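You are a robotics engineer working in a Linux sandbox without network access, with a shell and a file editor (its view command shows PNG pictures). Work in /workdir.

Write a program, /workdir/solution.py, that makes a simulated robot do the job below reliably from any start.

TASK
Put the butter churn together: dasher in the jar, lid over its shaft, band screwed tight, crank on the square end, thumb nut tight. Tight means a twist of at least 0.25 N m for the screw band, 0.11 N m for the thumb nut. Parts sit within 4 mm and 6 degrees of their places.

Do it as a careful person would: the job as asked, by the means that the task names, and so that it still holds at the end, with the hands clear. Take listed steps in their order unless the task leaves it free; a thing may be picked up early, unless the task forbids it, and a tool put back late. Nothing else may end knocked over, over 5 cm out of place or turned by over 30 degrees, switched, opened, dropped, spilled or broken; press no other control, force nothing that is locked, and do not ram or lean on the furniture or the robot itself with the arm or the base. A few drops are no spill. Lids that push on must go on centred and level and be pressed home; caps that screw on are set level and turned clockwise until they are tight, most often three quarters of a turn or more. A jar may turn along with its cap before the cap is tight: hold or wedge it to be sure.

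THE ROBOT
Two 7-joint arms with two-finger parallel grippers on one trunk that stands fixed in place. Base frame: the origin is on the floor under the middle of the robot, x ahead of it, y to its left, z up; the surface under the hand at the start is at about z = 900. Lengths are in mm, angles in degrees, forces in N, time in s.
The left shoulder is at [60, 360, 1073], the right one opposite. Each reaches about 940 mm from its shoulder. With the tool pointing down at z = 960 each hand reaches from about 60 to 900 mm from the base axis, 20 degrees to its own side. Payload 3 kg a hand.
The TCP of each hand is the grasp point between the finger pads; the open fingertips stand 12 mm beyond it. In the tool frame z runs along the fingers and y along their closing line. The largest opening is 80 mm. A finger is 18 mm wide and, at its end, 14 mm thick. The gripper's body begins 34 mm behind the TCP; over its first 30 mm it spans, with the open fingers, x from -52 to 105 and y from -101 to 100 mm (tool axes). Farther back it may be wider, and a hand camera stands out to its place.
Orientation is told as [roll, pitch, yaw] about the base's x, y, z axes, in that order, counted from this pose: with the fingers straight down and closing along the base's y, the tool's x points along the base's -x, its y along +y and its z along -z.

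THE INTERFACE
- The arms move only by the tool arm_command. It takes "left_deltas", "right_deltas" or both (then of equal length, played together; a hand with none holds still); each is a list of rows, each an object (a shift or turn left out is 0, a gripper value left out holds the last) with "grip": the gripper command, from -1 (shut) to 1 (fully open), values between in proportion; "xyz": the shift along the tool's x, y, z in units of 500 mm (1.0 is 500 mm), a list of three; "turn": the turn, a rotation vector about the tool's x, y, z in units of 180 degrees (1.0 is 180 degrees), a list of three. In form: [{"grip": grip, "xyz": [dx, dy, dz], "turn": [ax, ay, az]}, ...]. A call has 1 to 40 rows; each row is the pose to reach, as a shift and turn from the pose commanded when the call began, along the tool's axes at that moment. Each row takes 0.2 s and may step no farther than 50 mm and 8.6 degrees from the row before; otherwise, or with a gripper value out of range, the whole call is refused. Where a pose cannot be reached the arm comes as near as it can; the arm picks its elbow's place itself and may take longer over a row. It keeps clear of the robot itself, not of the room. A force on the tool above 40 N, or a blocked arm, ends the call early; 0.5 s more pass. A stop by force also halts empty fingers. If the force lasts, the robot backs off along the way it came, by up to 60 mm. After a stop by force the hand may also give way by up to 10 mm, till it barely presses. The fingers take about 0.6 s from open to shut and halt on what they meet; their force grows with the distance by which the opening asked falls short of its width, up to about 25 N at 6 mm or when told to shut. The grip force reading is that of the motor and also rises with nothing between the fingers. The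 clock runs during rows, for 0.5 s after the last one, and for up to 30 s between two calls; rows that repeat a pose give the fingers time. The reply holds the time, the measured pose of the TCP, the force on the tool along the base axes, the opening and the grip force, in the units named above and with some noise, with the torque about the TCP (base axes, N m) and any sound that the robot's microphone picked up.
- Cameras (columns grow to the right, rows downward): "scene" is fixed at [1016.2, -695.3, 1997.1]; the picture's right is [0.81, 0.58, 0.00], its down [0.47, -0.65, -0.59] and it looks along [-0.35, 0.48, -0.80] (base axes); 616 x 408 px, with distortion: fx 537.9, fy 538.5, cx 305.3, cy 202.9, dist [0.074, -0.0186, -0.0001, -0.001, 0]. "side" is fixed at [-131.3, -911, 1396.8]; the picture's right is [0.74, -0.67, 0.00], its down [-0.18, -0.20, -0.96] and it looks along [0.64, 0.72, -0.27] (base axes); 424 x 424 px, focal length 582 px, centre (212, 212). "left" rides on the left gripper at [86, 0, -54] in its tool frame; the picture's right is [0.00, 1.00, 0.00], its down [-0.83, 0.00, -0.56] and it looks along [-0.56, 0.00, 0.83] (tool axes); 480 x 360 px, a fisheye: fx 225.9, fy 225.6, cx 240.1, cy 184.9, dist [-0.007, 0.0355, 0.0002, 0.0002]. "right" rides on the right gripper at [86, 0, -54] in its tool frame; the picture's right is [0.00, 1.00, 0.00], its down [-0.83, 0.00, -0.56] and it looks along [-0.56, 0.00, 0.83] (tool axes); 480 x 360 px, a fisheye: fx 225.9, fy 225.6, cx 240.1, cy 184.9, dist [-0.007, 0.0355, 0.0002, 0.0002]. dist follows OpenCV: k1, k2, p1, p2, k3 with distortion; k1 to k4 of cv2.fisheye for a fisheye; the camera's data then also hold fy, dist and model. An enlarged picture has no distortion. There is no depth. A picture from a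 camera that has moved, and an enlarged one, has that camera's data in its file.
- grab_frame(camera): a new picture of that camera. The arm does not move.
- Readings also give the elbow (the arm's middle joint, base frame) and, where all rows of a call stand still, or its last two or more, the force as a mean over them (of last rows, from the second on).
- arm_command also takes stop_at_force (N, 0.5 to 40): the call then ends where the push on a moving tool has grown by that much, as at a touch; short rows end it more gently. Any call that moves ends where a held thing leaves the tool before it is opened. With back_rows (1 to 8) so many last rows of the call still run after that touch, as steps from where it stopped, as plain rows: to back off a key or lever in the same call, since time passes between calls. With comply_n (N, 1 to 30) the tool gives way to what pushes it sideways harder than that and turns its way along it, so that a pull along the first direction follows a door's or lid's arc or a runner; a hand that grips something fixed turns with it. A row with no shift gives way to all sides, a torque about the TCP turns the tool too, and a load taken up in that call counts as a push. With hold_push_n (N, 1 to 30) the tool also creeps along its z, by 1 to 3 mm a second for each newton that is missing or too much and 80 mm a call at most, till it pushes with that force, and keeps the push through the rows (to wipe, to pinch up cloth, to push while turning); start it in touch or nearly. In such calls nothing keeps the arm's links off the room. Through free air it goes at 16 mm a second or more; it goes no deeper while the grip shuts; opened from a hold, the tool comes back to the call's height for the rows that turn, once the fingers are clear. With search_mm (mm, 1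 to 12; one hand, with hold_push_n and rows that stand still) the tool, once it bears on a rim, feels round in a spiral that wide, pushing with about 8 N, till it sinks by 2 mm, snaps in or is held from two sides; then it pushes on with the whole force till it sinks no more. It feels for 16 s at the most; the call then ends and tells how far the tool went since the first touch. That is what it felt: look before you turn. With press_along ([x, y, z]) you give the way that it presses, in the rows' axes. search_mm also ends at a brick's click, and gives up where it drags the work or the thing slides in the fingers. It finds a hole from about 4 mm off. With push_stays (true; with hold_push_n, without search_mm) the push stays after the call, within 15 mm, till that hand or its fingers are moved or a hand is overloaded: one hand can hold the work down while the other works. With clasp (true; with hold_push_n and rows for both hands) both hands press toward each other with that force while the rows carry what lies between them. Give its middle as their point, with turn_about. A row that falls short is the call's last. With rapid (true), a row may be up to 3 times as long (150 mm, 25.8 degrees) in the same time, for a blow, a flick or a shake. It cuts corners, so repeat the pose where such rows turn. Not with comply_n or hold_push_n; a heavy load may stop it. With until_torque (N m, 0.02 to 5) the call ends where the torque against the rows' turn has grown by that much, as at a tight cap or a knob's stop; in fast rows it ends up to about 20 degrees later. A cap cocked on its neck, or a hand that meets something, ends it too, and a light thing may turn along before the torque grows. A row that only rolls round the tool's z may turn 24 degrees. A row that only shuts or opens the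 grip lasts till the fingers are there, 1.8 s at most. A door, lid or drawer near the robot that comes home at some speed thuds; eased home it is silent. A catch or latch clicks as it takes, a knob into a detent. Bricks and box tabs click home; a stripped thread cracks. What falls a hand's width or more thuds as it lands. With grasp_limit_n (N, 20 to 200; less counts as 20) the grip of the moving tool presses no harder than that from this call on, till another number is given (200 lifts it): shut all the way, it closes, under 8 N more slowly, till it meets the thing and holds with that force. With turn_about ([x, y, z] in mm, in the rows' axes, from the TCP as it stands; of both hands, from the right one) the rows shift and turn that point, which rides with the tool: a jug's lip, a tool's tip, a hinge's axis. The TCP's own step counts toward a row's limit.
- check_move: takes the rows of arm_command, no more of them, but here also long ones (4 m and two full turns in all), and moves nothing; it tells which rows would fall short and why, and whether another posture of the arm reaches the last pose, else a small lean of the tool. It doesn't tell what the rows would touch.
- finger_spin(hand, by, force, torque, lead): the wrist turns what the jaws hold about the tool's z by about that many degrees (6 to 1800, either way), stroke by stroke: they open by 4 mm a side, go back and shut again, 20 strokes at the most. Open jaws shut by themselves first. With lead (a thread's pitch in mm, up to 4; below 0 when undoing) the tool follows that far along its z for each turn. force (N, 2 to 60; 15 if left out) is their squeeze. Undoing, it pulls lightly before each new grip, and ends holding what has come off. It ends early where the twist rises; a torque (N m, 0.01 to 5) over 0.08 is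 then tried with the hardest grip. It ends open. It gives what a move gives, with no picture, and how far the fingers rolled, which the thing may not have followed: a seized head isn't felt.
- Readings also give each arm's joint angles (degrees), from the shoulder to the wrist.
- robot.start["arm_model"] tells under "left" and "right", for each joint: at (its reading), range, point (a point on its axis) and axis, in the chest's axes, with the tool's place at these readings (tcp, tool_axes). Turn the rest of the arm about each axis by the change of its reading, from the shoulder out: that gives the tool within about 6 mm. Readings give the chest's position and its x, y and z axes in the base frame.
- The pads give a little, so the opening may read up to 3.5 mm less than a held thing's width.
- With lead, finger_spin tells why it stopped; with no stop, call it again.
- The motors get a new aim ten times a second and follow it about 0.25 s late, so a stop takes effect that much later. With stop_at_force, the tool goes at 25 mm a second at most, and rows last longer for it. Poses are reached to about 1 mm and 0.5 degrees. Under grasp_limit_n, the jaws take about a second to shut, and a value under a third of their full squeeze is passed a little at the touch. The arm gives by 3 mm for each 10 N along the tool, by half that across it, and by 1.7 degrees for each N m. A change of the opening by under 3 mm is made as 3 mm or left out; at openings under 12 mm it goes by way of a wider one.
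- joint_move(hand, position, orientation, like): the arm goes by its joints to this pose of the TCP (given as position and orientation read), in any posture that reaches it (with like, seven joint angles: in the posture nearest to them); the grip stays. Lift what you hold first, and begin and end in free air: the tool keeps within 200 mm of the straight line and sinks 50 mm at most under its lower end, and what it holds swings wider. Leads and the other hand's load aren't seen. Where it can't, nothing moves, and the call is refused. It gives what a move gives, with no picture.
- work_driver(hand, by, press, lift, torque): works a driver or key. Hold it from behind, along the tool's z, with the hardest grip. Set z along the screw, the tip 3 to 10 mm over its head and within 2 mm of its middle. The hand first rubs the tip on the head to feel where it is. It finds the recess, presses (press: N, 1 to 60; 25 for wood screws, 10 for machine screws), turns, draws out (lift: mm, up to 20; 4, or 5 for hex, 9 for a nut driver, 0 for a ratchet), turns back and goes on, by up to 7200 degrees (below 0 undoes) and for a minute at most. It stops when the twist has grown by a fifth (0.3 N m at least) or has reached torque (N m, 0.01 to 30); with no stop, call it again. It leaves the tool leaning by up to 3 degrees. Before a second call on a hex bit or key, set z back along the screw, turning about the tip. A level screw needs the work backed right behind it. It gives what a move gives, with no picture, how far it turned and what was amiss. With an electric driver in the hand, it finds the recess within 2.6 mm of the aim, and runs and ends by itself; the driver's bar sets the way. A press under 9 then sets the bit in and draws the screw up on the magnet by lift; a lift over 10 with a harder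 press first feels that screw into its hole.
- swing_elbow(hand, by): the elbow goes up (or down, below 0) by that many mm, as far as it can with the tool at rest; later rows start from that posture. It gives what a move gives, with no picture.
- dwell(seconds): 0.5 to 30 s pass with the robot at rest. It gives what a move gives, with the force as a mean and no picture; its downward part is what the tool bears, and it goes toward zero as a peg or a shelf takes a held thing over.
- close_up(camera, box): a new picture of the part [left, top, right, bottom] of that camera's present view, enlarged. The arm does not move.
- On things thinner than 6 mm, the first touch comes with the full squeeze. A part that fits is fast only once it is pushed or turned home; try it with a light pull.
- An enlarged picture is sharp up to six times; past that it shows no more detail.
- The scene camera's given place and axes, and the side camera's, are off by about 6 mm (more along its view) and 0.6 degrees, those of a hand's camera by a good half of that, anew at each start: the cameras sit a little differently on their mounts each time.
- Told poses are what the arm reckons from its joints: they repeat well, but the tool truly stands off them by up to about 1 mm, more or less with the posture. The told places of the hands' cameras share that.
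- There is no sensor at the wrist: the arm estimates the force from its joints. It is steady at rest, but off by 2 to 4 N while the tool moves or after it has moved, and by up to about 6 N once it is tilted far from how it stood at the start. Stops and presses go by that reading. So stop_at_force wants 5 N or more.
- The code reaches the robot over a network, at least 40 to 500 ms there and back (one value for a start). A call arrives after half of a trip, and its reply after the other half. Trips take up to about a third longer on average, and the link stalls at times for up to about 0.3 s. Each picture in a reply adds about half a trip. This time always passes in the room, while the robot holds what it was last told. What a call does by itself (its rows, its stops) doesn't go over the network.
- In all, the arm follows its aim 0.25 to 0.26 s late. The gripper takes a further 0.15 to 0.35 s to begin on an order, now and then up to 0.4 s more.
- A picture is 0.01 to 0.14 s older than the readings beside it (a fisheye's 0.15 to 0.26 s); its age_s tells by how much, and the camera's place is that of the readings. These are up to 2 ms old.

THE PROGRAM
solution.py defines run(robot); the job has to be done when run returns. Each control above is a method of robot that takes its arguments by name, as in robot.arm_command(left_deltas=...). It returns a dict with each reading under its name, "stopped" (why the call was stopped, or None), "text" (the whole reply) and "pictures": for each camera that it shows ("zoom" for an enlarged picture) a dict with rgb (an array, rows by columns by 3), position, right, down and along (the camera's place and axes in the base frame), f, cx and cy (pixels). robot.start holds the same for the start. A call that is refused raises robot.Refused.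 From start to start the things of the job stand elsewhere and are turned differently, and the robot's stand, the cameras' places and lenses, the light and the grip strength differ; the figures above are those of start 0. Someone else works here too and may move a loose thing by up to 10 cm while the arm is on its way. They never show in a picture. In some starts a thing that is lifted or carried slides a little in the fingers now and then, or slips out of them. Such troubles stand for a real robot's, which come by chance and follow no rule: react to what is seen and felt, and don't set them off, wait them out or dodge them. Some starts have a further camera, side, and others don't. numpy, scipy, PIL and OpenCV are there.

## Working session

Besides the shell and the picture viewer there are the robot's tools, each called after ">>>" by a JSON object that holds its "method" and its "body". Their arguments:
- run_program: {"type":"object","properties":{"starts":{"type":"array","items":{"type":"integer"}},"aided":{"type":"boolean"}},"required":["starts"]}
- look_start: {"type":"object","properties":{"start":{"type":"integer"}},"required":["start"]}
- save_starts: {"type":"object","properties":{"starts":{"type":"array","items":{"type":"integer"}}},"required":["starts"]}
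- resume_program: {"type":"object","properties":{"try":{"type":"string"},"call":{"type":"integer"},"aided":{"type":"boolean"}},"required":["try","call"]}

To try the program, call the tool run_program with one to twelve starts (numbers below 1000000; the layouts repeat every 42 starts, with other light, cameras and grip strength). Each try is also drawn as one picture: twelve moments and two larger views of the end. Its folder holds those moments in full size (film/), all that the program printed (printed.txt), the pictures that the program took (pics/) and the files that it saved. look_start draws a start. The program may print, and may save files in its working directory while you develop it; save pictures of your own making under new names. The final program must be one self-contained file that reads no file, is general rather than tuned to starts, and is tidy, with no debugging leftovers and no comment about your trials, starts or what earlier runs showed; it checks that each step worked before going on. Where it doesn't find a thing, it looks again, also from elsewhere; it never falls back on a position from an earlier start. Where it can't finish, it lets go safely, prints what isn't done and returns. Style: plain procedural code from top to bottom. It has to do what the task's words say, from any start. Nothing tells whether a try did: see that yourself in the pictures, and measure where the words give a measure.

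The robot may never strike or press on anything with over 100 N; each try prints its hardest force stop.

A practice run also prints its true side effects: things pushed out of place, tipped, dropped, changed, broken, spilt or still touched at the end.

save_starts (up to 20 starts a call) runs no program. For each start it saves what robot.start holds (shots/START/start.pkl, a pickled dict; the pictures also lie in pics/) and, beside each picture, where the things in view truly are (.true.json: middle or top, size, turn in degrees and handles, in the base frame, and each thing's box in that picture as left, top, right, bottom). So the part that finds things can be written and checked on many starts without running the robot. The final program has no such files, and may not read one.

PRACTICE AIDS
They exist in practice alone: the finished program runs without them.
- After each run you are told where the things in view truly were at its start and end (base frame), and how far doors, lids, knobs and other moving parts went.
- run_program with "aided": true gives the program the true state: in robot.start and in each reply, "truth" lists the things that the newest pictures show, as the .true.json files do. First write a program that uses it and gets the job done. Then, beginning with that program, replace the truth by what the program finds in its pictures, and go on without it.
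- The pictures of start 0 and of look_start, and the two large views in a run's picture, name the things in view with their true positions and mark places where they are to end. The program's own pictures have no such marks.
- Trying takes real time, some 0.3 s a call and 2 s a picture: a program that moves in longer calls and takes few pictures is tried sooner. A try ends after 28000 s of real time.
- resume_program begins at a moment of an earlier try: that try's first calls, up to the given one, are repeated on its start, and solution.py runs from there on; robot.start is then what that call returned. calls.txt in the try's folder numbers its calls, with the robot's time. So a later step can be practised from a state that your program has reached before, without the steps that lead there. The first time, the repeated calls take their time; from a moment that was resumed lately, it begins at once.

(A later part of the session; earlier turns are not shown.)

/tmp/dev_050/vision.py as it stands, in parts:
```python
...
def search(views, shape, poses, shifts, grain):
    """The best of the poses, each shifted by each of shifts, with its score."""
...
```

```bash
cd /workdir/dev; cat dev.py; cp -r /workdir/dev /tmp/dev_052; grep -h -A1 "stroke 12" /workdir/runs/052_start66/log.txt | cut -c1-200 | head -50
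```

```text
import pickle, types
np.set_printoptions(suppress=True, linewidth=250, precision=2)
LOG = []
def note(*a):
    out = []
    for x in a:
        if isinstance(x, np.ndarray) and x.shape == (4, 4): x = '(%.1f %.1f %.1f y%.1f t%.1f)' % (*x[:3, 3], yaw_of(x), tilt_of(x))
        elif isinstance(x, (float, np.floating)) or (isinstance(x, np.ndarray) and x.ndim == 0): x = '%.2f' % x
        out.append(str(x))
    line = '%d c%d v%d ' % (STATE['read']['time_s'], STATE.get('calls', 0), STATE.get('n', 0)) + ' '.join(out)
    with open('log.txt', 'a') as f: f.write(line + '\n')
    if a[0] in ('SOUND', 'TRUTH'): print(line)
def heard(reply):
    STATE['calls'] = STATE.get('calls', 0) + 1
    for t in reply.get('truth') or []:
        if t['name'] in ('churn jar', 'wooden dasher', 'churn lid', 'crank', 'screw band', 'thumb nut'): STATE.setdefault('truth', {})[t['name'].split()[-1]] = t
    for l in reply['text'].split('\n'):
        if 'out of reach' in l: note('REACH', l[:400], reply['left_joint angles'], reply['right_joint angles'])
        if any(w in l.lower() for w in ('sound', 'thud', 'crack', 'click', 'microphone', 'heard')): note('SOUND', l[:150])
def rel(name):
    T = STATE.get('truth', {}); a = {'band': 'jar', 'nut': 'crank'}[name]
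    return '' if name not in T or a not in T else 'rel %.0f %s %.0f' % ((T[name]['yaw'] - T[a]['yaw']) % 360, a, T[a]['yaw'])
MID={'jar':75,'dasher':98.75,'lid':16,'band':8,'nut':7}
def off(name, T):
    t = STATE.get('truth', {}).get(name)
    if not t: return ''
    c = apply(T, [27.2, 0, 21] if name == 'crank' else [0, 0, MID[name]])
    return '{%.1f %.1f %.1f y%.0f t%s}' % (*(c - t['centre']), (yaw_of(T) - t['yaw'] + 180) % 360 - 180, t['tilt'])
def tell():
    act('grab_frame', camera='scene'); T = STATE.get('truth', {})
    note('TRUTH', ' '.join(f"{k}{[int(x) for x in T[k]['centre']]}y{T[k]['yaw']:.0f}t{T[k]['tilt']}" for k in SHAPES if k in T))
def keep(v, hand, name='z'):
    STATE['n'] = STATE.get('n', 0) + 1
    pickle.dump(dict(v, tool=tool(hand), tone=None, hand=hand, width=float(reading(hand, 'grip_width')), parts=dict(STATE['parts']), held=STATE['held'], truth=dict(STATE.get('truth', {}))), open('v%03d_%s.pkl' % (STATE['n'], name), 'wb'))
    return v
def checkpoint(name):
    note('CHECKPOINT', name)
    pickle.dump({k: v for k, v in STATE.items() if k != 'robot'}, open('state_%s.pkl' % name, 'wb'))
_act = act
def act(control, **arguments):
    reply = _act(control, **arguments)
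    if control not in ('close_up', 'grab_frame', 'check_move'):
        with open('joints.txt', 'a') as f:
            for h in HANDS:
                if h + '_deltas' in arguments or arguments.get('hand') == h:
                    f.write('c%d %s %s %s\n' % (STATE['calls'], h, stance_of(h, tool(h)).round(1).tolist(), list(reply[h + '_joint angles'])))
    return reply
375 c193 v79 stroke 12 True [  0.33  -0.78   0.58 -11.97] [ 1.6 -0.5  3.6] 0.28 rel 329 jar -3 67.80 [ 3.5 -5.2 28.1]
376 c194 v79 open 0.02 0.26
--
383 c198 v79 stroke 12 True [  0.43  -0.68   0.48 -11.88] [ 5.8 -0.9  2.1] -0.13 rel 318 jar -3 68.00 [ 2.2 -5.  30.3]
385 c199 v79 open -0.05 -0.08
--
392 c203 v79 stroke 12 True [  0.43  -0.38   0.38 -12.02] [ 1.4 -0.4  3.7] 0.31 rel 305 jar -3 68.30 [ 1.8 -5.3 30.4]
393 c204 v79 open 0.04 0.27
--
400 c208 v79 stroke 12 True [  0.33   0.32  -0.02 -11.92] [4.  0.  1.6] 0.15 rel 294 jar -3 67.80 [ 1.9 -4.9 30.6]
401 c209 v79 open -0.02 0.17
--
408 c213 v79 stroke 12 True [  0.23  -0.28   0.08 -11.87] [ 3.4 -2.   3.8] 0.08 rel 282 jar -3 68.30 [ 2.7 -5.7 31.2]
410 c214 v79 open 0.25 -0.17
--
417 c218 v79 stroke 12 True [  0.33  -0.28  -0.72 -11.75] [ 2.2 -2.   0.2] 0.11 rel 270 jar -3 68.00 [ 3.7 -4.7 30.6]
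418 c219 v79 open -0.05 0.16
--
425 c223 v79 stroke 12 True [  0.33   0.02   0.38 -11.98] [ 2.4 -1.3  3.1] 0.05 rel 258 jar -3 67.80 [ 3.1 -5.5 29.7]
427 c224 v79 open 0.07 -0.02
--
434 c228 v79 stroke 12 True [  0.33   0.12  -0.62 -11.72] [ 4.5  0.2 -0.6] 0.06 rel 246 jar -3 68.30 [ 2.6 -5.2 27.9]
435 c229 v79 open 0.02 0.04
--
442 c233 v79 stroke 12 True [  0.33  -0.28   0.28 -12.02] [-1.9  1.8  3. ] 0.29 rel 235 jar -3 68.00 [ 1.4 -4.9 31.7]
444 c234 v79 open 0.06 0.23
--
452 c238 v79 stroke 12 True [  0.63   0.42   0.38 -12.02] [-0.3 -1.3  4.4] -0.09 rel 223 jar -3 68.00 [ 1.8 -5.1 30.9]
454 c239 v79 open 0.01 -0.10
--
593 c304 v100 stroke 12 True [  1.05   0.54   0.28 -11.25] [5.  1.5 2.7] 0.39 rel 147 jar 110 67.80 [-2.6 -4.6 30.9]
594 c305 v100 open 0.15 0.24
--
602 c309 v100 stroke 12 True [  0.55   0.24   0.68 -10.47] [ 0.8 -1.6  2.5] 0.86 rel 146 jar 101 68.00 [-0.5 -2.7 30.4]
603 c310 v100 open 0.02 0.84
--
610 c314 v100 stroke 12 True [  0.75   0.54   0.68 -10.82] [3.  2.1 0.3] 0.72 rel 145 jar 98 67.80 [-0.1 -3.4 30.1]
611 c315 v100 open 0.02 0.70
```

```bash
cd /workdir/runs; ls | tail -30; cat 052_start58/log.txt | cut -c1-220 | head -60
```

```text
049_start67
049_start70
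050_start23
050_start45
050_start60
050_start67
051_start47
051_start50
051_start51
051_start52
051_start53
051_start55
051_start56
051_start57
051_start58
051_start59
051_start61
051_start62
052_start103
052_start28
052_start52
052_start58
052_start59
052_start63
052_start64
052_start65
052_start66
052_start68
052_start69
052_start89
31 c30 v18 survey dasher 581,-92 0.57 lid 733,203 0.80 band 632,106 0.85 crank 612,-184 0.69 nut 737,-267 0.66 jar 719,-55 0.37
31 c30 v18 CHECKPOINT survey_
31 c30 v18 PLAN dasher right  27 [ 583.  -93. 1068.  -40.  -42.] [ 719.  -57. 1075.  -85.  -42.] [30. 14.]
58 c33 v19 see dasher (580.0 -92.3 900.4 y58.8 t0.0) 0.87 {0.0 -0.3 0.2 y-90 t0}
62 c35 v20 see dasher (580.2 -92.4 901.5 y58.9 t0.0) 0.86 {0.2 -0.4 1.2 y-90 t0}
66 c37 v21 see dasher (580.1 -92.5 900.6 y58.9 t0.0) 0.85 {0.1 -0.5 0.4 y-90 t0}
68 c38 v21 grip dasher 9.00 45.00
73 c43 v23 held dasher [-0.1 -0.   0.   0.  -0.  -0.5] [ 15.3   0.1 -12.8   0.1  -6.    2.3] 0.23 0.66 {0.2 5.5 32.2 y-93 t3} {0.6 0.4 18.9 y-90 t3}
77 c46 v25 see churn (719.0 -54.4 900.9 y-5.0 t0.0) 0.70 {0.0 -0.4 0.9 y-50 t0}
77 c46 v25 see jar (719.0 -54.4 900.9 y-5.0 t0.0) 0.70 {0.0 -0.4 0.9 y-50 t0}
79 c49 v27 held dasher [-0.   0.1 -0.   0.1 -0.  -1.2] [ 64.5   0.    4.   -0.1 -19.9  -0.1] 0.25 0.44 {6.5 9.4 19.0 y-89 t6} {8.9 -21.5 17.0 y-89 t6}
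79 c50 v28 see jar (719.0 -54.4 900.9 y-5.0 t0.0) 0.71 {0.0 -0.4 0.9 y-50 t0}
84 c51 v28 lower 153.50 [ 0.7 -3.   1.3] 3.20
84 c51 v28 SETBACK the part slipped out of the fingers 
92 c55 v28 SOUND heard: thud
94 c58 v28 TRUTH jar[719, -54, 975]y45t0 dasher[829, 19, 915]y0t97 lid[733, 202, 916]y108t0 band[632, 105, 908]y-120t0 crank[639, -187, 921]y-9t0 nut[737, -266, 907]y127t0
137 c88 v44 survey dasher 1083,301 0.26 lid 734,203 0.82 band 632,106 0.85 crank 612,-184 0.70 nut 737,-267 0.64 jar 719,-54 0.37
164 c96 v47 examine dasher [828.01  -7.79 908.  ]
164 c96 v47 rests dasher (816.8 -54.0 901.0 y101.3 t0.0) 0.34 (817.1 -77.9 928.9 y180.0 t97.0) 0.79 {'name': 'wooden dasher', 'centre': [829.0, 19.0, 915.0], 'size': [51.0, 51.0, 198.0], 'yaw': 0.0, 'tilt': 97, 'foot_top
164 c96 v47 CHECKPOINT recover_dasher
164 c96 v47 SETBACK there is no clear way to take the dasher 
177 c101 v47 TRUTH jar[719, -54, 975]y45t0 dasher[829, 19, 915]y0t97 lid[733, 202, 916]y108t0 band[632, 105, 908]y-120t0 crank[639, -187, 921]y-9t0 nut[737, -266, 907]y127t0
213 c131 v63 survey dasher 1078,289 0.25 lid 733,203 0.80 band 632,106 0.85 crank 612,-184 0.69 nut 738,-266 0.66 jar 720,-55 0.36
245 c139 v66 examine dasher [828.89  -5.8  908.  ]
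245 c139 v66 rests dasher (855.0 56.4 900.4 y-172.7 t0.0) 0.34 (817.8 -77.3 928.1 y180.0 t97.0) 0.76 {'name': 'wooden dasher', 'centre': [829.0, 19.0, 915.0], 'size': [51.0, 51.0, 198.0], 'yaw': 0.0, 'tilt': 97, 'foot_to
245 c139 v66 CHECKPOINT recover_dasher
245 c139 v66 SETBACK there is no clear way to take the dasher 
261 c144 v66 TRUTH jar[719, -54, 975]y45t0 dasher[829, 19, 915]y0t97 lid[733, 202, 916]y108t0 band[632, 105, 908]y-120t0 crank[639, -187, 921]y-9t0 nut[737, -266, 907]y127t0
298 c174 v82 survey dasher 1077,289 0.26 lid 733,203 0.80 band 632,106 0.84 crank 612,-184 0.70 nut 737,-267 0.65 jar 719,-55 0.36
329 c182 v85 examine dasher [829.12  -5.9  908.  ]
329 c182 v85 rests dasher (781.8 -6.7 901.3 y94.2 t0.0) 0.41 (817.2 -77.9 929.3 y180.0 t97.0) 0.79 {'name': 'wooden dasher', 'centre': [829.0, 19.0, 915.0], 'size': [51.0, 51.0, 198.0], 'yaw': 0.0, 'tilt': 97, 'foot_top_
329 c182 v85 CHECKPOINT recover_dasher
329 c182 v85 SETBACK there is no clear way to take the dasher 
344 c187 v85 TRUTH jar[719, -54, 975]y45t0 dasher[829, 19, 915]y0t97 lid[733, 202, 916]y108t0 band[632, 105, 908]y-120t0 crank[639, -187, 921]y-9t0 nut[737, -266, 907]y127t0
381 c217 v101 survey dasher 1077,289 0.26 lid 733,203 0.80 band 632,107 0.85 crank 612,-184 0.69 nut 738,-267 0.64 jar 719,-55 0.37
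412 c225 v104 examine dasher [828.89  -6.94 908.  ]
412 c225 v104 rests dasher (803.5 -36.6 900.8 y-39.0 t0.0) 0.41 (817.5 -77.7 928.7 y180.0 t97.0) 0.78 {'name': 'wooden dasher', 'centre': [829.0, 19.0, 915.0], 'size': [51.0, 51.0, 198.0], 'yaw': 0.0, 'tilt': 97, 'foot_t
412 c225 v104 CHECKPOINT recover_dasher
412 c225 v104 SETBACK there is no clear way to take the dasher 
428 c230 v104 TRUTH jar[719, -54, 975]y45t0 dasher[829, 19, 915]y0t97 lid[733, 202, 916]y108t0 band[632, 105, 908]y-120t0 crank[639, -187, 921]y-9t0 nut[737, -266, 907]y127t0
464 c260 v120 survey dasher 1076,290 0.26 lid 733,203 0.80 band 632,106 0.85 crank 612,-184 0.70 nut 737,-267 0.66 jar 719,-55 0.36
495 c268 v123 examine dasher [828.05 -10.95 908.  ]
495 c268 v123 rests dasher (820.8 -54.1 901.6 y-171.6 t0.0) 0.41 (817.7 -77.3 928.3 y180.0 t97.0) 0.78 {'name': 'wooden dasher', 'centre': [829.0, 19.0, 915.0], 'size': [51.0, 51.0, 198.0], 'yaw': 0.0, 'tilt': 97, 'foot_
495 c268 v123 CHECKPOINT recover_dasher
495 c268 v123 SETBACK there is no clear way to take the dasher 
513 c273 v123 TRUTH jar[719, -54, 975]y45t0 dasher[829, 19, 915]y0t97 lid[733, 202, 916]y108t0 band[632, 105, 908]y-120t0 crank[639, -187, 921]y-9t0 nut[737, -266, 907]y127t0
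549 c303 v139 survey dasher 1076,290 0.24 lid 733,203 0.81 band 632,106 0.85 crank 612,-184 0.69 nut 738,-266 0.65 jar 719,-55 0.36
584 c311 v142 examine dasher [829.24  -6.87 908.  ]
584 c311 v142 rests dasher (800.2 -30.2 900.5 y-35.9 t0.0) 0.41 (817.4 -78.1 928.6 y180.0 t97.0) 0.78 {'name': 'wooden dasher', 'centre': [829.0, 19.0, 915.0], 'size': [51.0, 51.0, 198.0], 'yaw': 0.0, 'tilt': 97, 'foot_t
584 c311 v142 CHECKPOINT recover_dasher
584 c311 v142 SETBACK there is no clear way to take the dasher 
603 c316 v142 TRUTH jar[719, -54, 975]y45t0 dasher[829, 19, 915]y0t97 lid[733, 202, 916]y108t0 band[632, 105, 908]y-120t0 crank[639, -187, 921]y-9t0 nut[737, -266, 907]y127t0
639 c346 v158 survey dasher 1077,289 0.26 lid 733,203 0.80 band 632,106 0.84 crank 612,-184 0.70 nut 737,-267 0.66 jar 719,-55 0.36
674 c354 v161 examine dasher [828.61  -9.42 908.  ]
674 c354 v161 rests dasher (767.4 -32.9 902.3 y-77.5 t0.0) 0.42 (817.7 -77.7 928.5 y180.0 t97.0) 0.79 {'name': 'wooden dasher', 'centre': [829.0, 19.0, 915.0], 'size': [51.0, 51.0, 198.0], 'yaw': 0.0, 'tilt': 97, 'foot_t
674 c354 v161 CHECKPOINT recover_dasher
674 c354 v161 SETBACK there is no clear way to take the dasher 
688 c358 v161 CHECKPOINT withdraw_
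688 c359 v161 TRUTH jar[719, -54, 975]y45t0 dasher[829, 19, 915]y0t97 lid[733, 202, 916]y108t0 band[632, 105, 908]y-120t0 crank[639, -187, 921]y-9t0 nut[737, -266, 907]y127t0
```

```bash
cd /workdir/runs; cat > /tmp/st.py <<'E'
import glob,re,numpy as np
rows=[]
for f in sorted(glob.glob('04[6-9]_*/log.txt')+glob.glob('05*/log.txt')):
    L=open(f).read().split('\n'); seq=[]
    for i,l in enumerate(L):
        m=re.search(r'stroke (\d+) (\w+) \[(.*?)\] \[(.*?)\] (\S+) rel (\d+) (jar|crank) (\S+)',l)
        if m:
            o=[x for x in L[i+1:i+3] if ' open ' in x]
            if not o: continue
            seq.append((int(m[1]),m[7],float(m[3].split()[3]),float(o[0].split()[-1]),int(m[6]),int(m[8])))
    s=[x for x in seq if x[1]=='jar' and x[0]==12]
    print(f.split('/')[0],' '.join('%.1f/%.2f/%d'%(-x[2],x[3],x[4]) for x in s))
E
python3 /tmp/st.py
```

```text
046_start13 10.4/0.92/110 10.4/0.76/110
046_start14 10.7/0.52/15 10.4/0.72/15
046_start15 10.8/0.62/322 11.2/0.76/321
046_start16 10.7/0.70/98 10.8/0.55/99
046_start17 11.5/0.24/271 11.8/0.26/269 11.1/0.49/269 10.8/0.92/268
046_start19 10.3/0.62/108 10.8/0.64/107
046_start20 10.8/0.64/233 10.9/0.65/232
046_start21 10.7/0.52/162 10.9/0.55/162
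046_start22 11.5/0.39/234 10.7/0.56/233
046_start23 10.4/0.79/298 10.6/1.07/298
046_start8 11.2/0.73/288 10.8/0.73/288
046_start9 10.9/0.52/179 11.1/0.51/179
047_start10 
047_start23 
048_start12 
048_start17 11.0/0.55/281 10.9/0.51/282
048_start20 10.8/0.46/231 11.0/0.48/231
048_start24 10.7/0.60/93 10.8/0.55/92
048_start26 11.2/0.47/222 10.9/0.66/221
048_start27 10.9/0.53/162 10.7/0.74/161
048_start28 
048_start29 10.9/0.77/83 11.2/0.49/82
049_start42 10.9/0.65/35 11.3/0.62/34
049_start43 10.7/0.81/76 11.1/0.70/76
049_start44 10.6/0.72/58 11.1/0.49/58
049_start45 10.9/0.78/249 10.9/0.53/248
049_start46 11.1/0.74/215 11.1/0.54/215
049_start47 11.3/0.41/287 10.8/0.71/287
049_start48 11.2/0.37/289 10.8/0.63/289
049_start49 11.8/0.04/128 10.7/0.65/118 10.6/0.70/116
049_start54 10.6/0.71/84 10.5/0.69/84
049_start60 11.0/0.49/119 10.6/0.86/119
049_start67 10.5/0.61/311 10.7/0.61/311
049_start70 12.0/0.01/25 12.0/0.06/13 11.8/-0.02/1 11.9/-0.05/349 11.8/-0.01/337 10.9/0.60/331 10.8/0.62/331
050_start23 
050_start45 
050_start60 
050_start67 
051_start47 11.7/0.22/282 11.7/0.03/281 11.8/0.01/281 11.7/0.17/281 12.0/-0.14/280 11.5/0.34/280 11.4/0.44/280 11.5/0.24/280 11.4/0.36/280
051_start50 11.1/0.72/311 10.8/0.63/310
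051_start51 10.4/0.84/175 10.7/0.58/176
051_start52 10.5/0.91/140 11.1/0.39/139 10.9/0.68/139 11.3/0.56/139
051_start53 10.5/0.65/26 10.9/0.95/25
051_start55 10.8/0.60/123 11.1/0.55/123
051_start56 10.8/0.65/346 10.7/0.69/346
051_start57 10.9/0.51/65 11.0/0.59/65
051_start58 
051_start59 10.8/0.56/346 11.2/0.64/345
051_start61 11.1/0.48/53 10.8/0.60/51
051_start62 10.9/0.70/231 10.9/0.70/230
052_start103 11.7/0.06/73 12.1/0.01/61 11.3/0.46/56 11.0/0.58/55
052_start28 11.1/0.68/333 11.2/0.39/332
052_start52 10.7/0.81/130 10.9/0.66/129
052_start58 
052_start59 10.8/0.49/350 11.1/0.56/349
052_start63 11.2/0.59/167 11.5/0.54/167
052_start64 11.1/0.58/225 11.4/0.57/224
052_start65 10.8/0.63/293 11.2/0.60/293
052_start66 12.0/0.26/329 11.9/-0.08/318 12.0/0.27/305 11.9/0.17/294 11.9/-0.17/282 11.8/0.16/270 12.0/-0.02/258 11.7/0.04/246 12.0/0.23/235 12.0/-0.10/223 11.2/0.24/147 10.5/0.84/146 10.8/0.70/145
052_start68 10.6/0.58/228 10.6/0.81/229
052_start69 11.8/-0.11/280 11.9/0.04/268 11.8/0.00/256 11.8/0.06/244 12.2/-0.07/232 11.9/-0.05/220 11.9/0.21/208 11.9/0.11/197 12.1/-0.05/185 11.7/-0.17/174 11.3/0.62/167 11.0/0.49/166
052_start89 11.1/0.55/284 10.9/0.72/282
```

```bash
cd /workdir/runs; grep -E "stroke|press|open|PLAN turn|SETBACK|pointer" 051_start47/log.txt | cut -c1-200 | head -90; ls 051_start47 | grep -v pkl; cat 051_start47/printed.txt
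```

```text
221 c118 v52 PLAN turn band right -50 -70.00 60 100 82 190
234 c125 v55 pointer (762.6 -71.7 907.8 y25.4 t0.0) {0.6 -0.7 0.5 y0 t0}
241 c128 v55 stroke 60 True [ -2.59   0.29  -1.62 -60.12] [-0.8 -2.8  0.4] 0.02 rel 336 jar 130 68.50 [ 1.  -1.6 -0.9]
242 c129 v55 open 0.12 -0.10
245 c131 v56 pointer (761.8 -72.4 908.0 y23.9 t0.0) {-0.2 -0.4 0.7 y-0 t0}
251 c134 v56 stroke 60 True [ -2.4   -0.45  -0.63 -60.03] [ 1.  -2.5  0.6] 0.01 rel 280 jar 126 68.30 [ 0.9 -1.1 -0.1]
252 c135 v56 open 0.02 -0.01
255 c137 v57 pointer (762.2 -74.0 908.1 y19.0 t0.0) {0.2 -0.0 0.8 y-1 t0}
261 c140 v57 stroke 60 True [ -2.45   0.38  -0.52 -60.  ] [-0.2 -0.4  1.2] 0.01 rel 221 jar 125 68.00 [-0.1 -1.  -0.1]
263 c141 v57 open 0.01 0.00
266 c143 v58 pointer (762.3 -74.2 907.8 y19.6 t0.0) {0.3 -0.2 0.6 y1 t0}
272 c146 v58 stroke 60 True [ -2.23   0.19  -0.61 -60.2 ] [ 1.7 -3.6  0.5] 0.14 rel 164 jar 122 68.50 [-0.8 -0.1 -0.9]
273 c147 v58 open 0.07 0.07
276 c149 v59 pointer (763.1 -74.7 908.0 y14.3 t0.0) {0.1 -0.7 0.8 y-2 t0}
282 c152 v59 stroke 60 True [ -2.15  -0.75  -0.54 -60.02] [-0.4 -3.8  1.1] 0.14 rel 107 jar 119 68.30 [ 0.2 -1.8 -1. ]
283 c153 v59 open 0.09 0.05
286 c155 v60 pointer (763.6 -76.2 907.9 y12.8 t0.0) {0.6 -0.2 0.6 y-1 t0}
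292 c158 v60 stroke 60 True [ -2.69   0.48  -0.31 -60.03] [-2.3 -2.   1.1] -0.08 rel 48 jar 118 68.00 [ 0.4 -2.1 -1.3]
293 c159 v60 open -0.01 -0.07
296 c161 v61 pointer (763.2 -76.1 907.8 y10.2 t0.0) {0.2 -0.1 0.5 y-2 t0}
302 c164 v61 stroke 60 True [ -2.48   1.06  -0.38 -60.01] [ 1.3 -2.   1.2] 0.11 rel 349 jar 117 68.50 [ 0.5 -0.3 -1.4]
304 c165 v61 open 0.00 0.11
306 c167 v62 pointer (763.0 -75.5 907.9 y9.5 t0.0) {-0.0 -0.5 0.7 y-1 t0}
313 c170 v62 stroke 60 True [ -2.13  -0.97  -1.02 -60.11] [ 1.8 -4.3  0.5] 0.04 rel 292 jar 114 68.30 [ 1.2 -0.3 -0.2]
314 c171 v62 open 0.11 -0.07
317 c173 v63 pointer (763.1 -76.4 907.9 y7.8 t0.0) {0.1 -0.4 0.6 y-0 t0}
323 c176 v63 stroke 60 True [ -2.9   -0.14  -1.49 -59.8 ] [-1.6 -3.1 -0.3] -0.03 rel 285 jar 62 68.00 [-0.6 -0.6 -0.4]
325 c177 v63 open 0.12 -0.15
328 c179 v64 pointer (762.2 -77.7 908.0 y45.5 t0.0) {0.2 0.3 0.8 y88 t0}
335 c182 v64 stroke 60 True [ -1.91   0.31  -0.88 -59.85] [ 0.1 -3.8  0.4] 0.03 rel 285 jar 5 68.20 [ 1.3  0.  -0.8]
337 c183 v64 open 0.09 -0.06
340 c185 v65 pointer (762.2 -78.4 907.9 y80.8 t0.0) {0.2 -0.4 0.6 y-178 t0}
350 c190 v65 press [-0.41 -0.06 -6.1 ] [ 3.7 -3.6 29.3]
356 c193 v65 stroke 12 True [ -0.27  -1.96  -0.39 -11.73] [-1.1 -3.1 -0.5] 0.04 rel 282 jar 5 67.80 [ 4.4 -3.6 29.3]
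358 c194 v65 open -0.18 0.22
365 c198 v65 stroke 12 True [ -0.57  -0.96   0.11 -11.65] [-1.1 -2.6  0.8] 0.05 rel 281 jar 5 67.90 [ 4.2 -4.  28.8]
366 c199 v65 open 0.02 0.03
373 c203 v65 stroke 12 True [ -0.57  -0.46   0.01 -11.82] [ 0.4 -1.3 -1.7] -0.14 rel 281 jar 4 68.00 [ 3.8 -2.4 29.1]
374 c204 v65 open -0.15 0.01
381 c208 v65 stroke 12 True [ -0.67  -0.16   0.11 -11.7 ] [-1.7 -2.3  0.7] -0.01 rel 281 jar 4 68.00 [ 3.1 -3.4 29. ]
382 c209 v65 open -0.18 0.17
389 c213 v65 stroke 12 True [ -0.57  -0.46  -0.09 -11.98] [ 0.3 -1.  -1. ] -0.21 rel 280 jar 4 68.00 [ 3.6 -4.  28.5]
391 c214 v65 open -0.07 -0.14
397 c218 v65 stroke 12 True [ -0.87  -0.06  -0.19 -11.48] [0.1 0.2 1. ] 0.12 rel 280 jar 4 68.20 [ 3.6 -3.2 29.9]
399 c219 v65 open -0.22 0.34
406 c223 v65 stroke 12 True [ -0.87   0.44  -0.09 -11.43] [-1.1  0.4  2.3] 0.21 rel 280 jar 3 68.30 [ 3.5 -3.8 30.2]
407 c224 v65 open -0.23 0.44
414 c228 v65 stroke 12 True [ -0.67   0.14  -0.19 -11.5 ] [-3.  -0.6  2.5] 0.20 rel 280 jar 3 68.30 [ 3.4 -3.  30.3]
415 c229 v65 open -0.04 0.24
422 c233 v65 stroke 12 True [ -0.77   0.54  -0.09 -11.45] [-4.8 -0.3 -0.4] 0.10 rel 280 jar 2 68.50 [ 2.  -3.5 30.8]
423 c234 v65 open -0.26 0.36
430 c237 v66 pointer (762.8 -83.1 907.8 y77.4 t0.0) {-0.2 -0.1 0.6 y-180 t0}
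573 c305 v89 PLAN turn nut right 26 90.00 150 80 75 8
587 c314 v93 pointer (762.7 -82.0 1081.1 y-15.5 t3.9) 0.80 {-0.8 -0.5 2.2 y-3 t7}
597 c317 v93 stroke 150 True [  -0.86    2.83   -0.23 -150.1 ] [ 0.3  0.1 -0.2] 0.13 rel 252 crank -18 19.00 [0.6 0.  0.5]
598 c318 v93 open 0.14 -0.01
605 c322 v95 pointer (761.5 -82.7 1081.1 y-18.7 t5.9) 0.81 {-0.8 -0.8 1.2 y-1 t7}
615 c325 v95 stroke 150 True [  -0.78    2.32   -0.37 -150.01] [0.3 2.3 1.2] -0.01 rel 120 crank -22 19.00 [-0.2 -0.4 -0.2]
617 c326 v95 open 0.13 -0.14
624 c330 v97 pointer (761.6 -82.2 1081.1 y-22.9 t6.0) 0.77 {-0.3 -0.2 1.2 y-2 t7}
634 c333 v97 stroke 150 True [  -0.62    3.15   -0.03 -149.89] [0.5 2.7 1.3] 0.01 rel 354 crank -32 19.00 [ 0.6 -0.7  0.3]
635 c334 v97 open 0.00 0.01
642 c338 v99 pointer (761.8 -82.1 1081.6 y-32.7 t6.1) 0.84 {-0.3 -0.4 1.7 y-1 t7}
653 c341 v99 stroke 150 True [  -0.37    2.73   -0.53 -149.99] [ 0.7  1.  -1.4] -0.08 rel 234 crank -46 19.00 [ 0.7 -0.6  0. ]
654 c342 v99 open -0.09 0.01
661 c346 v101 pointer (761.8 -81.7 1081.8 y-46.9 t6.4) 0.84 {0.1 0.1 1.6 y-1 t7}
671 c349 v101 stroke 150 True [  -0.73    2.64   -0.32 -149.9 ] [0.3 0.5 0.1] -0.02 rel 111 crank -57 19.00 [ 0.4  0.9 -1.2]
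672 c350 v101 open -0.04 0.02
679 c354 v103 pointer (762.2 -81.6 1082.0 y-57.3 t6.6) 0.82 {-0.7 -0.3 1.7 y-0 t7}
689 c357 v103 stroke 150 True [  -0.57    2.72   -0.87 -150.1 ] [-0.4 -1.2  0.4] 0.09 rel 353 crank -75 19.00 [-0.2  0.6  0.1]
690 c358 v103 open 0.06 0.03
697 c362 v105 pointer (762.2 -81.8 1081.8 y-75.6 t6.8) 0.82 {-0.3 -0.3 1.4 y-1 t7}
707 c365 v105 stroke 150 True [  -0.84    2.75   -0.01 -149.89] [ 1.2 -0.5 -0.1] 0.07 rel 222 crank -79 19.00 [ 0.3 -0.3 -0.1]
709 c366 v105 open 0.01 0.06
716 c370 v107 pointer (762.4 -82.1 1081.8 y-79.2 t7.0) 0.81 {0.2 -0.1 1.3 y-0 t7}
726 c373 v107 stroke 150 True [  -0.44    2.95   -0.55 -149.8 ] [0.9 1.5 0.8] 0.05 rel 98 crank -91 19.00 [ 0.3 -0.1 -0.4]
727 c374 v107 open -0.02 0.07
734 c378 v109 pointer (762.9 -81.9 1081.9 y-90.5 t6.9) 0.83 {-0.1 -0.4 1.4 y-0 t7}
744 c381 v109 stroke 150 True [  -0.18    2.97   -0.39 -149.86] [0.2 0.6 0.7] -0.03 rel 331 crank -98 19.00 [ 0.3  0.2 -1. ]
746 c382 v109 open -0.04 0.01
753 c386 v111 pointer (763.4 -82.8 1082.2 y-99.8 t6.9) 0.65 {-1.2 -0.8 1.9 y-2 t7}
763 c389 v111 stroke 150 True [  -0.65    2.86   -0.37 -149.74] [1.  0.4 1.4] 0.03 rel 207 crank -109 19.00 [ 1.5 -0.6  0.2]
764 c390 v111 open 0.08 -0.05
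771 c394 v113 pointer (763.1 -81.9 1081.9 y-108.4 t6.8) 0.88 {0.7 0.2 1.6 y1 t7}
781 c397 v113 stroke 150 True [  -1.05    2.73   -1.03 -149.8 ] [0.7 1.1 0.6] -0.01 rel 88 crank -126 19.00 [-0.8  0.5 -0.9]
783 c398 v113 open 0.06 -0.07
789 c402 v115 pointer (763.0 -82.4 1081.6 y-125.4 t6.6) 0.89 {0.8 -0.2 1.3 y1 t7}
800 c405 v115 stroke 150 True [  -0.31    2.69   -0.57 -150.07] [0.6 0.1 0.7] 0.00 rel 321 crank -133 19.00 [ 1.9  0.6 -0.2]
801 c406 v115 open -0.10 0.10
808 c410 v117 pointer (763.3 -82.9 1081.5 y-131.7 t5.8) 0.88 {0.6 -0.5 0.6 y0 t6}
calls.txt
film
film.png
joints.txt
log.txt
pics
printed.txt
solution.py
1045 c537 v133 TRUTH jar[763, -82, 975]y1t0 dasher[763, -82, 1006]y-12t0 lid[763, -82, 1061]y-32t0 band[763, -82, 1046]y-80t0 crank[768, -55, 1101]y77t0 nut[763, -82, 1101]y-13t0
The churn is put together; the band and the nut are tight.
```

```bash
cd /workdir/runs; cat > /tmp/st.py <<'E'
import glob,re,numpy as np
for f in sorted(glob.glob('04[6-9]_*/log.txt')+glob.glob('05*/log.txt')):
    L=open(f).read().split('\n'); seq=[]
    for i,l in enumerate(L):
        m=re.search(r'stroke (\d+) (\w+) \[(.*?)\] \[(.*?)\] (\S+) rel (\d+) (jar|crank) (\S+) (\S+)',l)
        if m:
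            o=[x for x in L[i+1:i+3] if ' open ' in x]
            if not o: continue
            seq.append((int(m[1]),m[7],float(m[3].split()[3]),float(o[0].split()[-1]),int(m[6]),int(m[8]),float(m[9]),float(m[5])))
    s=[x for x in seq if x[1]=='jar']
    if not s: continue
    k=max(i for i,x in enumerate(s) if x[0]!=12)
    g=[l.split()[-1] for l in L if 'grip band' in l][-1]
    pl=[l.split('band')[1] for l in L if 'PLAN turn band' in l][-1]
    print(f.split('/')[0],g,pl,'|',s[k][4],s[k][5],' '.join('%.1f/%.2f/%d/j%d/w%.1f'%(-x[2],x[3],(s[k][4]-x[4]+180)%360-180,s[k][5]-x[5],x[6]) for x in s[k+1:][-4:]))
E
python3 /tmp/st.py
```

```text
046_start13 31.00  right -50 -50.00 60 110 82 190 | 112 58 10.4/0.92/2/j7/w67.9 10.4/0.76/2/j14/w67.7
046_start14 42.30  left -50 80.00 60 -110 82 190 | 18 168 10.7/0.52/3/j8/w67.9 10.4/0.72/3/j16/w67.6
046_start15 44.10  right -50 -30.00 120 110 82 190 | 324 -152 10.8/0.62/2/j8/w68.1 11.2/0.76/3/j17/w67.3
046_start16 23.80  right -50 -60.00 60 110 82 190 | 101 -30 10.7/0.70/3/j3/w67.8 10.8/0.55/2/j5/w67.8
046_start17 25.90  left -50 80.00 140 -110 82 190 | 271 165 11.5/0.24/0/j1/w68.2 11.8/0.26/2/j1/w68.2 11.1/0.49/2/j8/w68.3 10.8/0.92/3/j12/w67.8
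046_start19 39.80  right -50 -20.00 120 90 82 190 | 111 -19 10.3/0.62/3/j8/w67.5 10.8/0.64/4/j18/w68.0
046_start20 42.60  right -50 -10.00 120 110 82 190 | 234 -84 10.8/0.64/1/j9/w67.9 10.9/0.65/2/j14/w67.9
046_start21 33.90  left -50 90.00 60 -110 82 190 | 166 -12 10.7/0.52/4/j2/w67.5 10.9/0.55/4/j12/w67.9
046_start22 24.00  right -50 -50.00 60 110 82 190 | 236 25 11.5/0.39/2/j2/w68.4 10.7/0.56/3/j11/w67.6
046_start23 35.70  right -50 -60.00 60 110 82 190 | 300 111 10.4/0.79/2/j5/w67.9 10.6/1.07/2/j16/w67.9
046_start8 41.00  right -50 -60.00 60 110 82 190 | 290 73 11.2/0.73/2/j9/w67.9 10.8/0.73/2/j19/w68.0
046_start9 21.80  left -50 80.00 140 -110 82 190 | 181 52 10.9/0.52/2/j6/w68.0 11.1/0.51/2/j7/w68.0
048_start17 26.10  left -50 80.00 140 -110 82 190 | 283 67 11.0/0.55/2/j0/w67.8 10.9/0.51/1/j1/w67.8
048_start20 43.00  left -42 80.00 140 -120 82 200 | 233 170 10.8/0.46/2/j6/w68.2 11.0/0.48/2/j16/w67.5
048_start24 41.90  left -50 80.00 140 -110 82 190 | 97 -78 10.7/0.60/4/j6/w67.9 10.8/0.55/5/j15/w67.9
048_start26 25.30  left -42 20.00 140 -160 -82 180 | 225 169 11.2/0.47/3/j1/w68.0 10.9/0.66/4/j8/w68.0
048_start27 28.50  left -42 90.00 40 -130 82 200 | 166 -170 10.9/0.53/4/j1/w68.0 10.7/0.74/5/j-350/w67.6
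048_start29 29.70  left -50 100.00 50 -110 82 190 | 88 -140 10.9/0.77/5/j6/w67.7 11.2/0.49/6/j9/w67.7
049_start42 26.80  left -50 -110.00 140 -70 82 195 | 38 -28 10.9/0.65/3/j8/w67.9 11.3/0.62/4/j14/w68.3
049_start43 31.60  right -50 -60.00 60 110 82 190 | 82 -180 10.7/0.81/6/j-355/w68.0 11.1/0.70/6/j-348/w67.6
049_start44 29.20  left -50 110.00 40 -100 82 190 | 62 175 10.6/0.72/4/j0/w68.0 11.1/0.49/4/j1/w68.0
049_start45 34.30  left -50 80.00 140 -110 82 190 | 253 -136 10.9/0.78/4/j0/w67.6 10.9/0.53/5/j9/w68.2
049_start46 37.90  right -50 -70.00 60 100 82 190 | 219 -14 11.1/0.74/4/j7/w67.9 11.1/0.54/4/j17/w67.9
049_start47 22.80  right -50 -70.00 60 100 82 190 | 292 -9 11.3/0.41/5/j4/w68.2 10.8/0.71/5/j7/w67.9
049_start48 31.80  right -50 -60.00 60 110 82 190 | 294 -144 11.2/0.37/5/j6/w68.2 10.8/0.63/5/j12/w67.9
049_start49 32.80  left -50 130.00 120 -110 82 190 | 139 -31 11.8/0.04/11/j0/w68.1 10.7/0.65/21/j0/w68.1 10.6/0.70/23/j7/w67.6
049_start54 34.00  left -50 110.00 40 -110 82 195 | 88 -105 10.6/0.71/4/j5/w67.6 10.5/0.69/4/j15/w68.0
049_start60 28.40  left -50 110.00 40 -100 82 190 | 124 79 11.0/0.49/5/j3/w67.8 10.6/0.86/5/j9/w68.0
049_start67 31.70  left -50 110.00 60 -110 82 190 | 317 -173 10.5/0.61/6/j5/w67.8 10.7/0.61/6/j-351/w68.3
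049_start70 20.70  right -50 -60.00 60 110 82 190 | 37 -117 11.9/-0.05/48/j-1/w68.3 11.8/-0.01/60/j-1/w68.2 10.9/0.60/66/j3/w67.8 10.8/0.62/66/j4/w67.8
051_start47 23.10  right -50 -70.00 60 100 82 190 | 285 5 11.5/0.34/5/j1/w68.2 11.4/0.44/5/j2/w68.3 11.5/0.24/5/j2/w68.3 11.4/0.36/5/j3/w68.5
051_start50 39.70  right -50 -50.00 60 110 82 190 | 316 16 11.1/0.72/5/j6/w68.1 10.8/0.63/6/j13/w67.8
051_start51 25.30  left -50 120.00 130 -110 82 190 | 179 -142 10.4/0.84/4/j7/w67.7 10.7/0.58/3/j10/w67.7
051_start52 32.00  left -50 130.00 120 -90 82 190 | 140 -73 10.9/0.68/1/j3/w67.9 11.3/0.56/1/j4/w67.9
051_start53 40.40  right -50 -60.00 60 110 82 190 | 29 -47 10.5/0.65/3/j6/w67.4 10.9/0.95/4/j15/w68.1
051_start55 39.90  right -50 -50.00 60 110 82 190 | 128 -10 10.8/0.60/5/j5/w68.0 11.1/0.55/5/j15/w67.7
051_start56 42.70  left -50 80.00 60 -110 82 190 | 350 103 10.8/0.65/4/j6/w67.6 10.7/0.69/4/j14/w67.9
051_start57 27.10  right -50 -30.00 120 110 82 190 | 70 -157 10.9/0.51/5/j5/w67.9 11.0/0.59/5/j9/w68.1
051_start59 44.60  left -50 80.00 140 -110 82 190 | 349 148 10.8/0.56/3/j7/w68.0 11.2/0.64/4/j18/w67.3
051_start61 23.20  right -50 -20.00 120 110 82 190 | 56 82 11.1/0.48/3/j2/w68.2 10.8/0.60/5/j8/w68.2
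051_start62 42.70  left -50 120.00 120 -110 82 190 | 234 149 10.9/0.70/3/j7/w67.9 10.9/0.70/4/j17/w67.9
052_start103 25.30  right -50 -20.00 120 110 82 190 | 86 -70 11.7/0.06/13/j0/w68.0 12.1/0.01/25/j0/w68.0 11.3/0.46/30/j1/w68.4 11.0/0.58/31/j10/w67.7
052_start28 29.30  right -50 -60.00 60 110 82 190 | 336 128 11.1/0.68/3/j2/w67.7 11.2/0.39/4/j8/w68.1
052_start52 32.00  left -50 130.00 120 -110 82 190 | 132 -165 10.7/0.81/2/j8/w68.0 10.9/0.66/3/j12/w67.9
052_start59 44.70  left -50 80.00 140 -110 82 190 | 352 149 10.8/0.49/2/j9/w67.8 11.1/0.56/3/j19/w67.7
052_start63 21.20  left -50 90.00 60 -110 82 190 | 170 -67 11.2/0.59/3/j0/w68.3 11.5/0.54/3/j1/w68.3
052_start64 22.60  right -50 -60.00 60 110 82 190 | 229 -50 11.1/0.58/4/j1/w68.2 11.4/0.57/5/j1/w68.2
052_start65 33.90  right -50 -60.00 60 110 82 190 | 299 44 10.8/0.63/6/j4/w67.5 11.2/0.60/6/j5/w67.7
052_start66 26.00  left -50 130.00 140 -90 82 190 | 150 110 11.2/0.24/3/j0/w67.8 10.5/0.84/4/j9/w68.0 10.8/0.70/5/j12/w67.8
052_start68 37.10  left -50 130.00 120 -110 82 190 | 230 171 10.6/0.58/2/j8/w68.0 10.6/0.81/1/j16/w67.5
052_start69 42.30  right -50 -60.00 60 90 82 190 | 170 128 11.3/0.62/3/j4/w67.9 11.0/0.49/4/j14/w67.7
052_start89 43.80  right -50 -70.00 60 100 82 190 | 287 -14 11.1/0.55/3/j3/w67.7 10.9/0.72/5/j12/w67.7
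```

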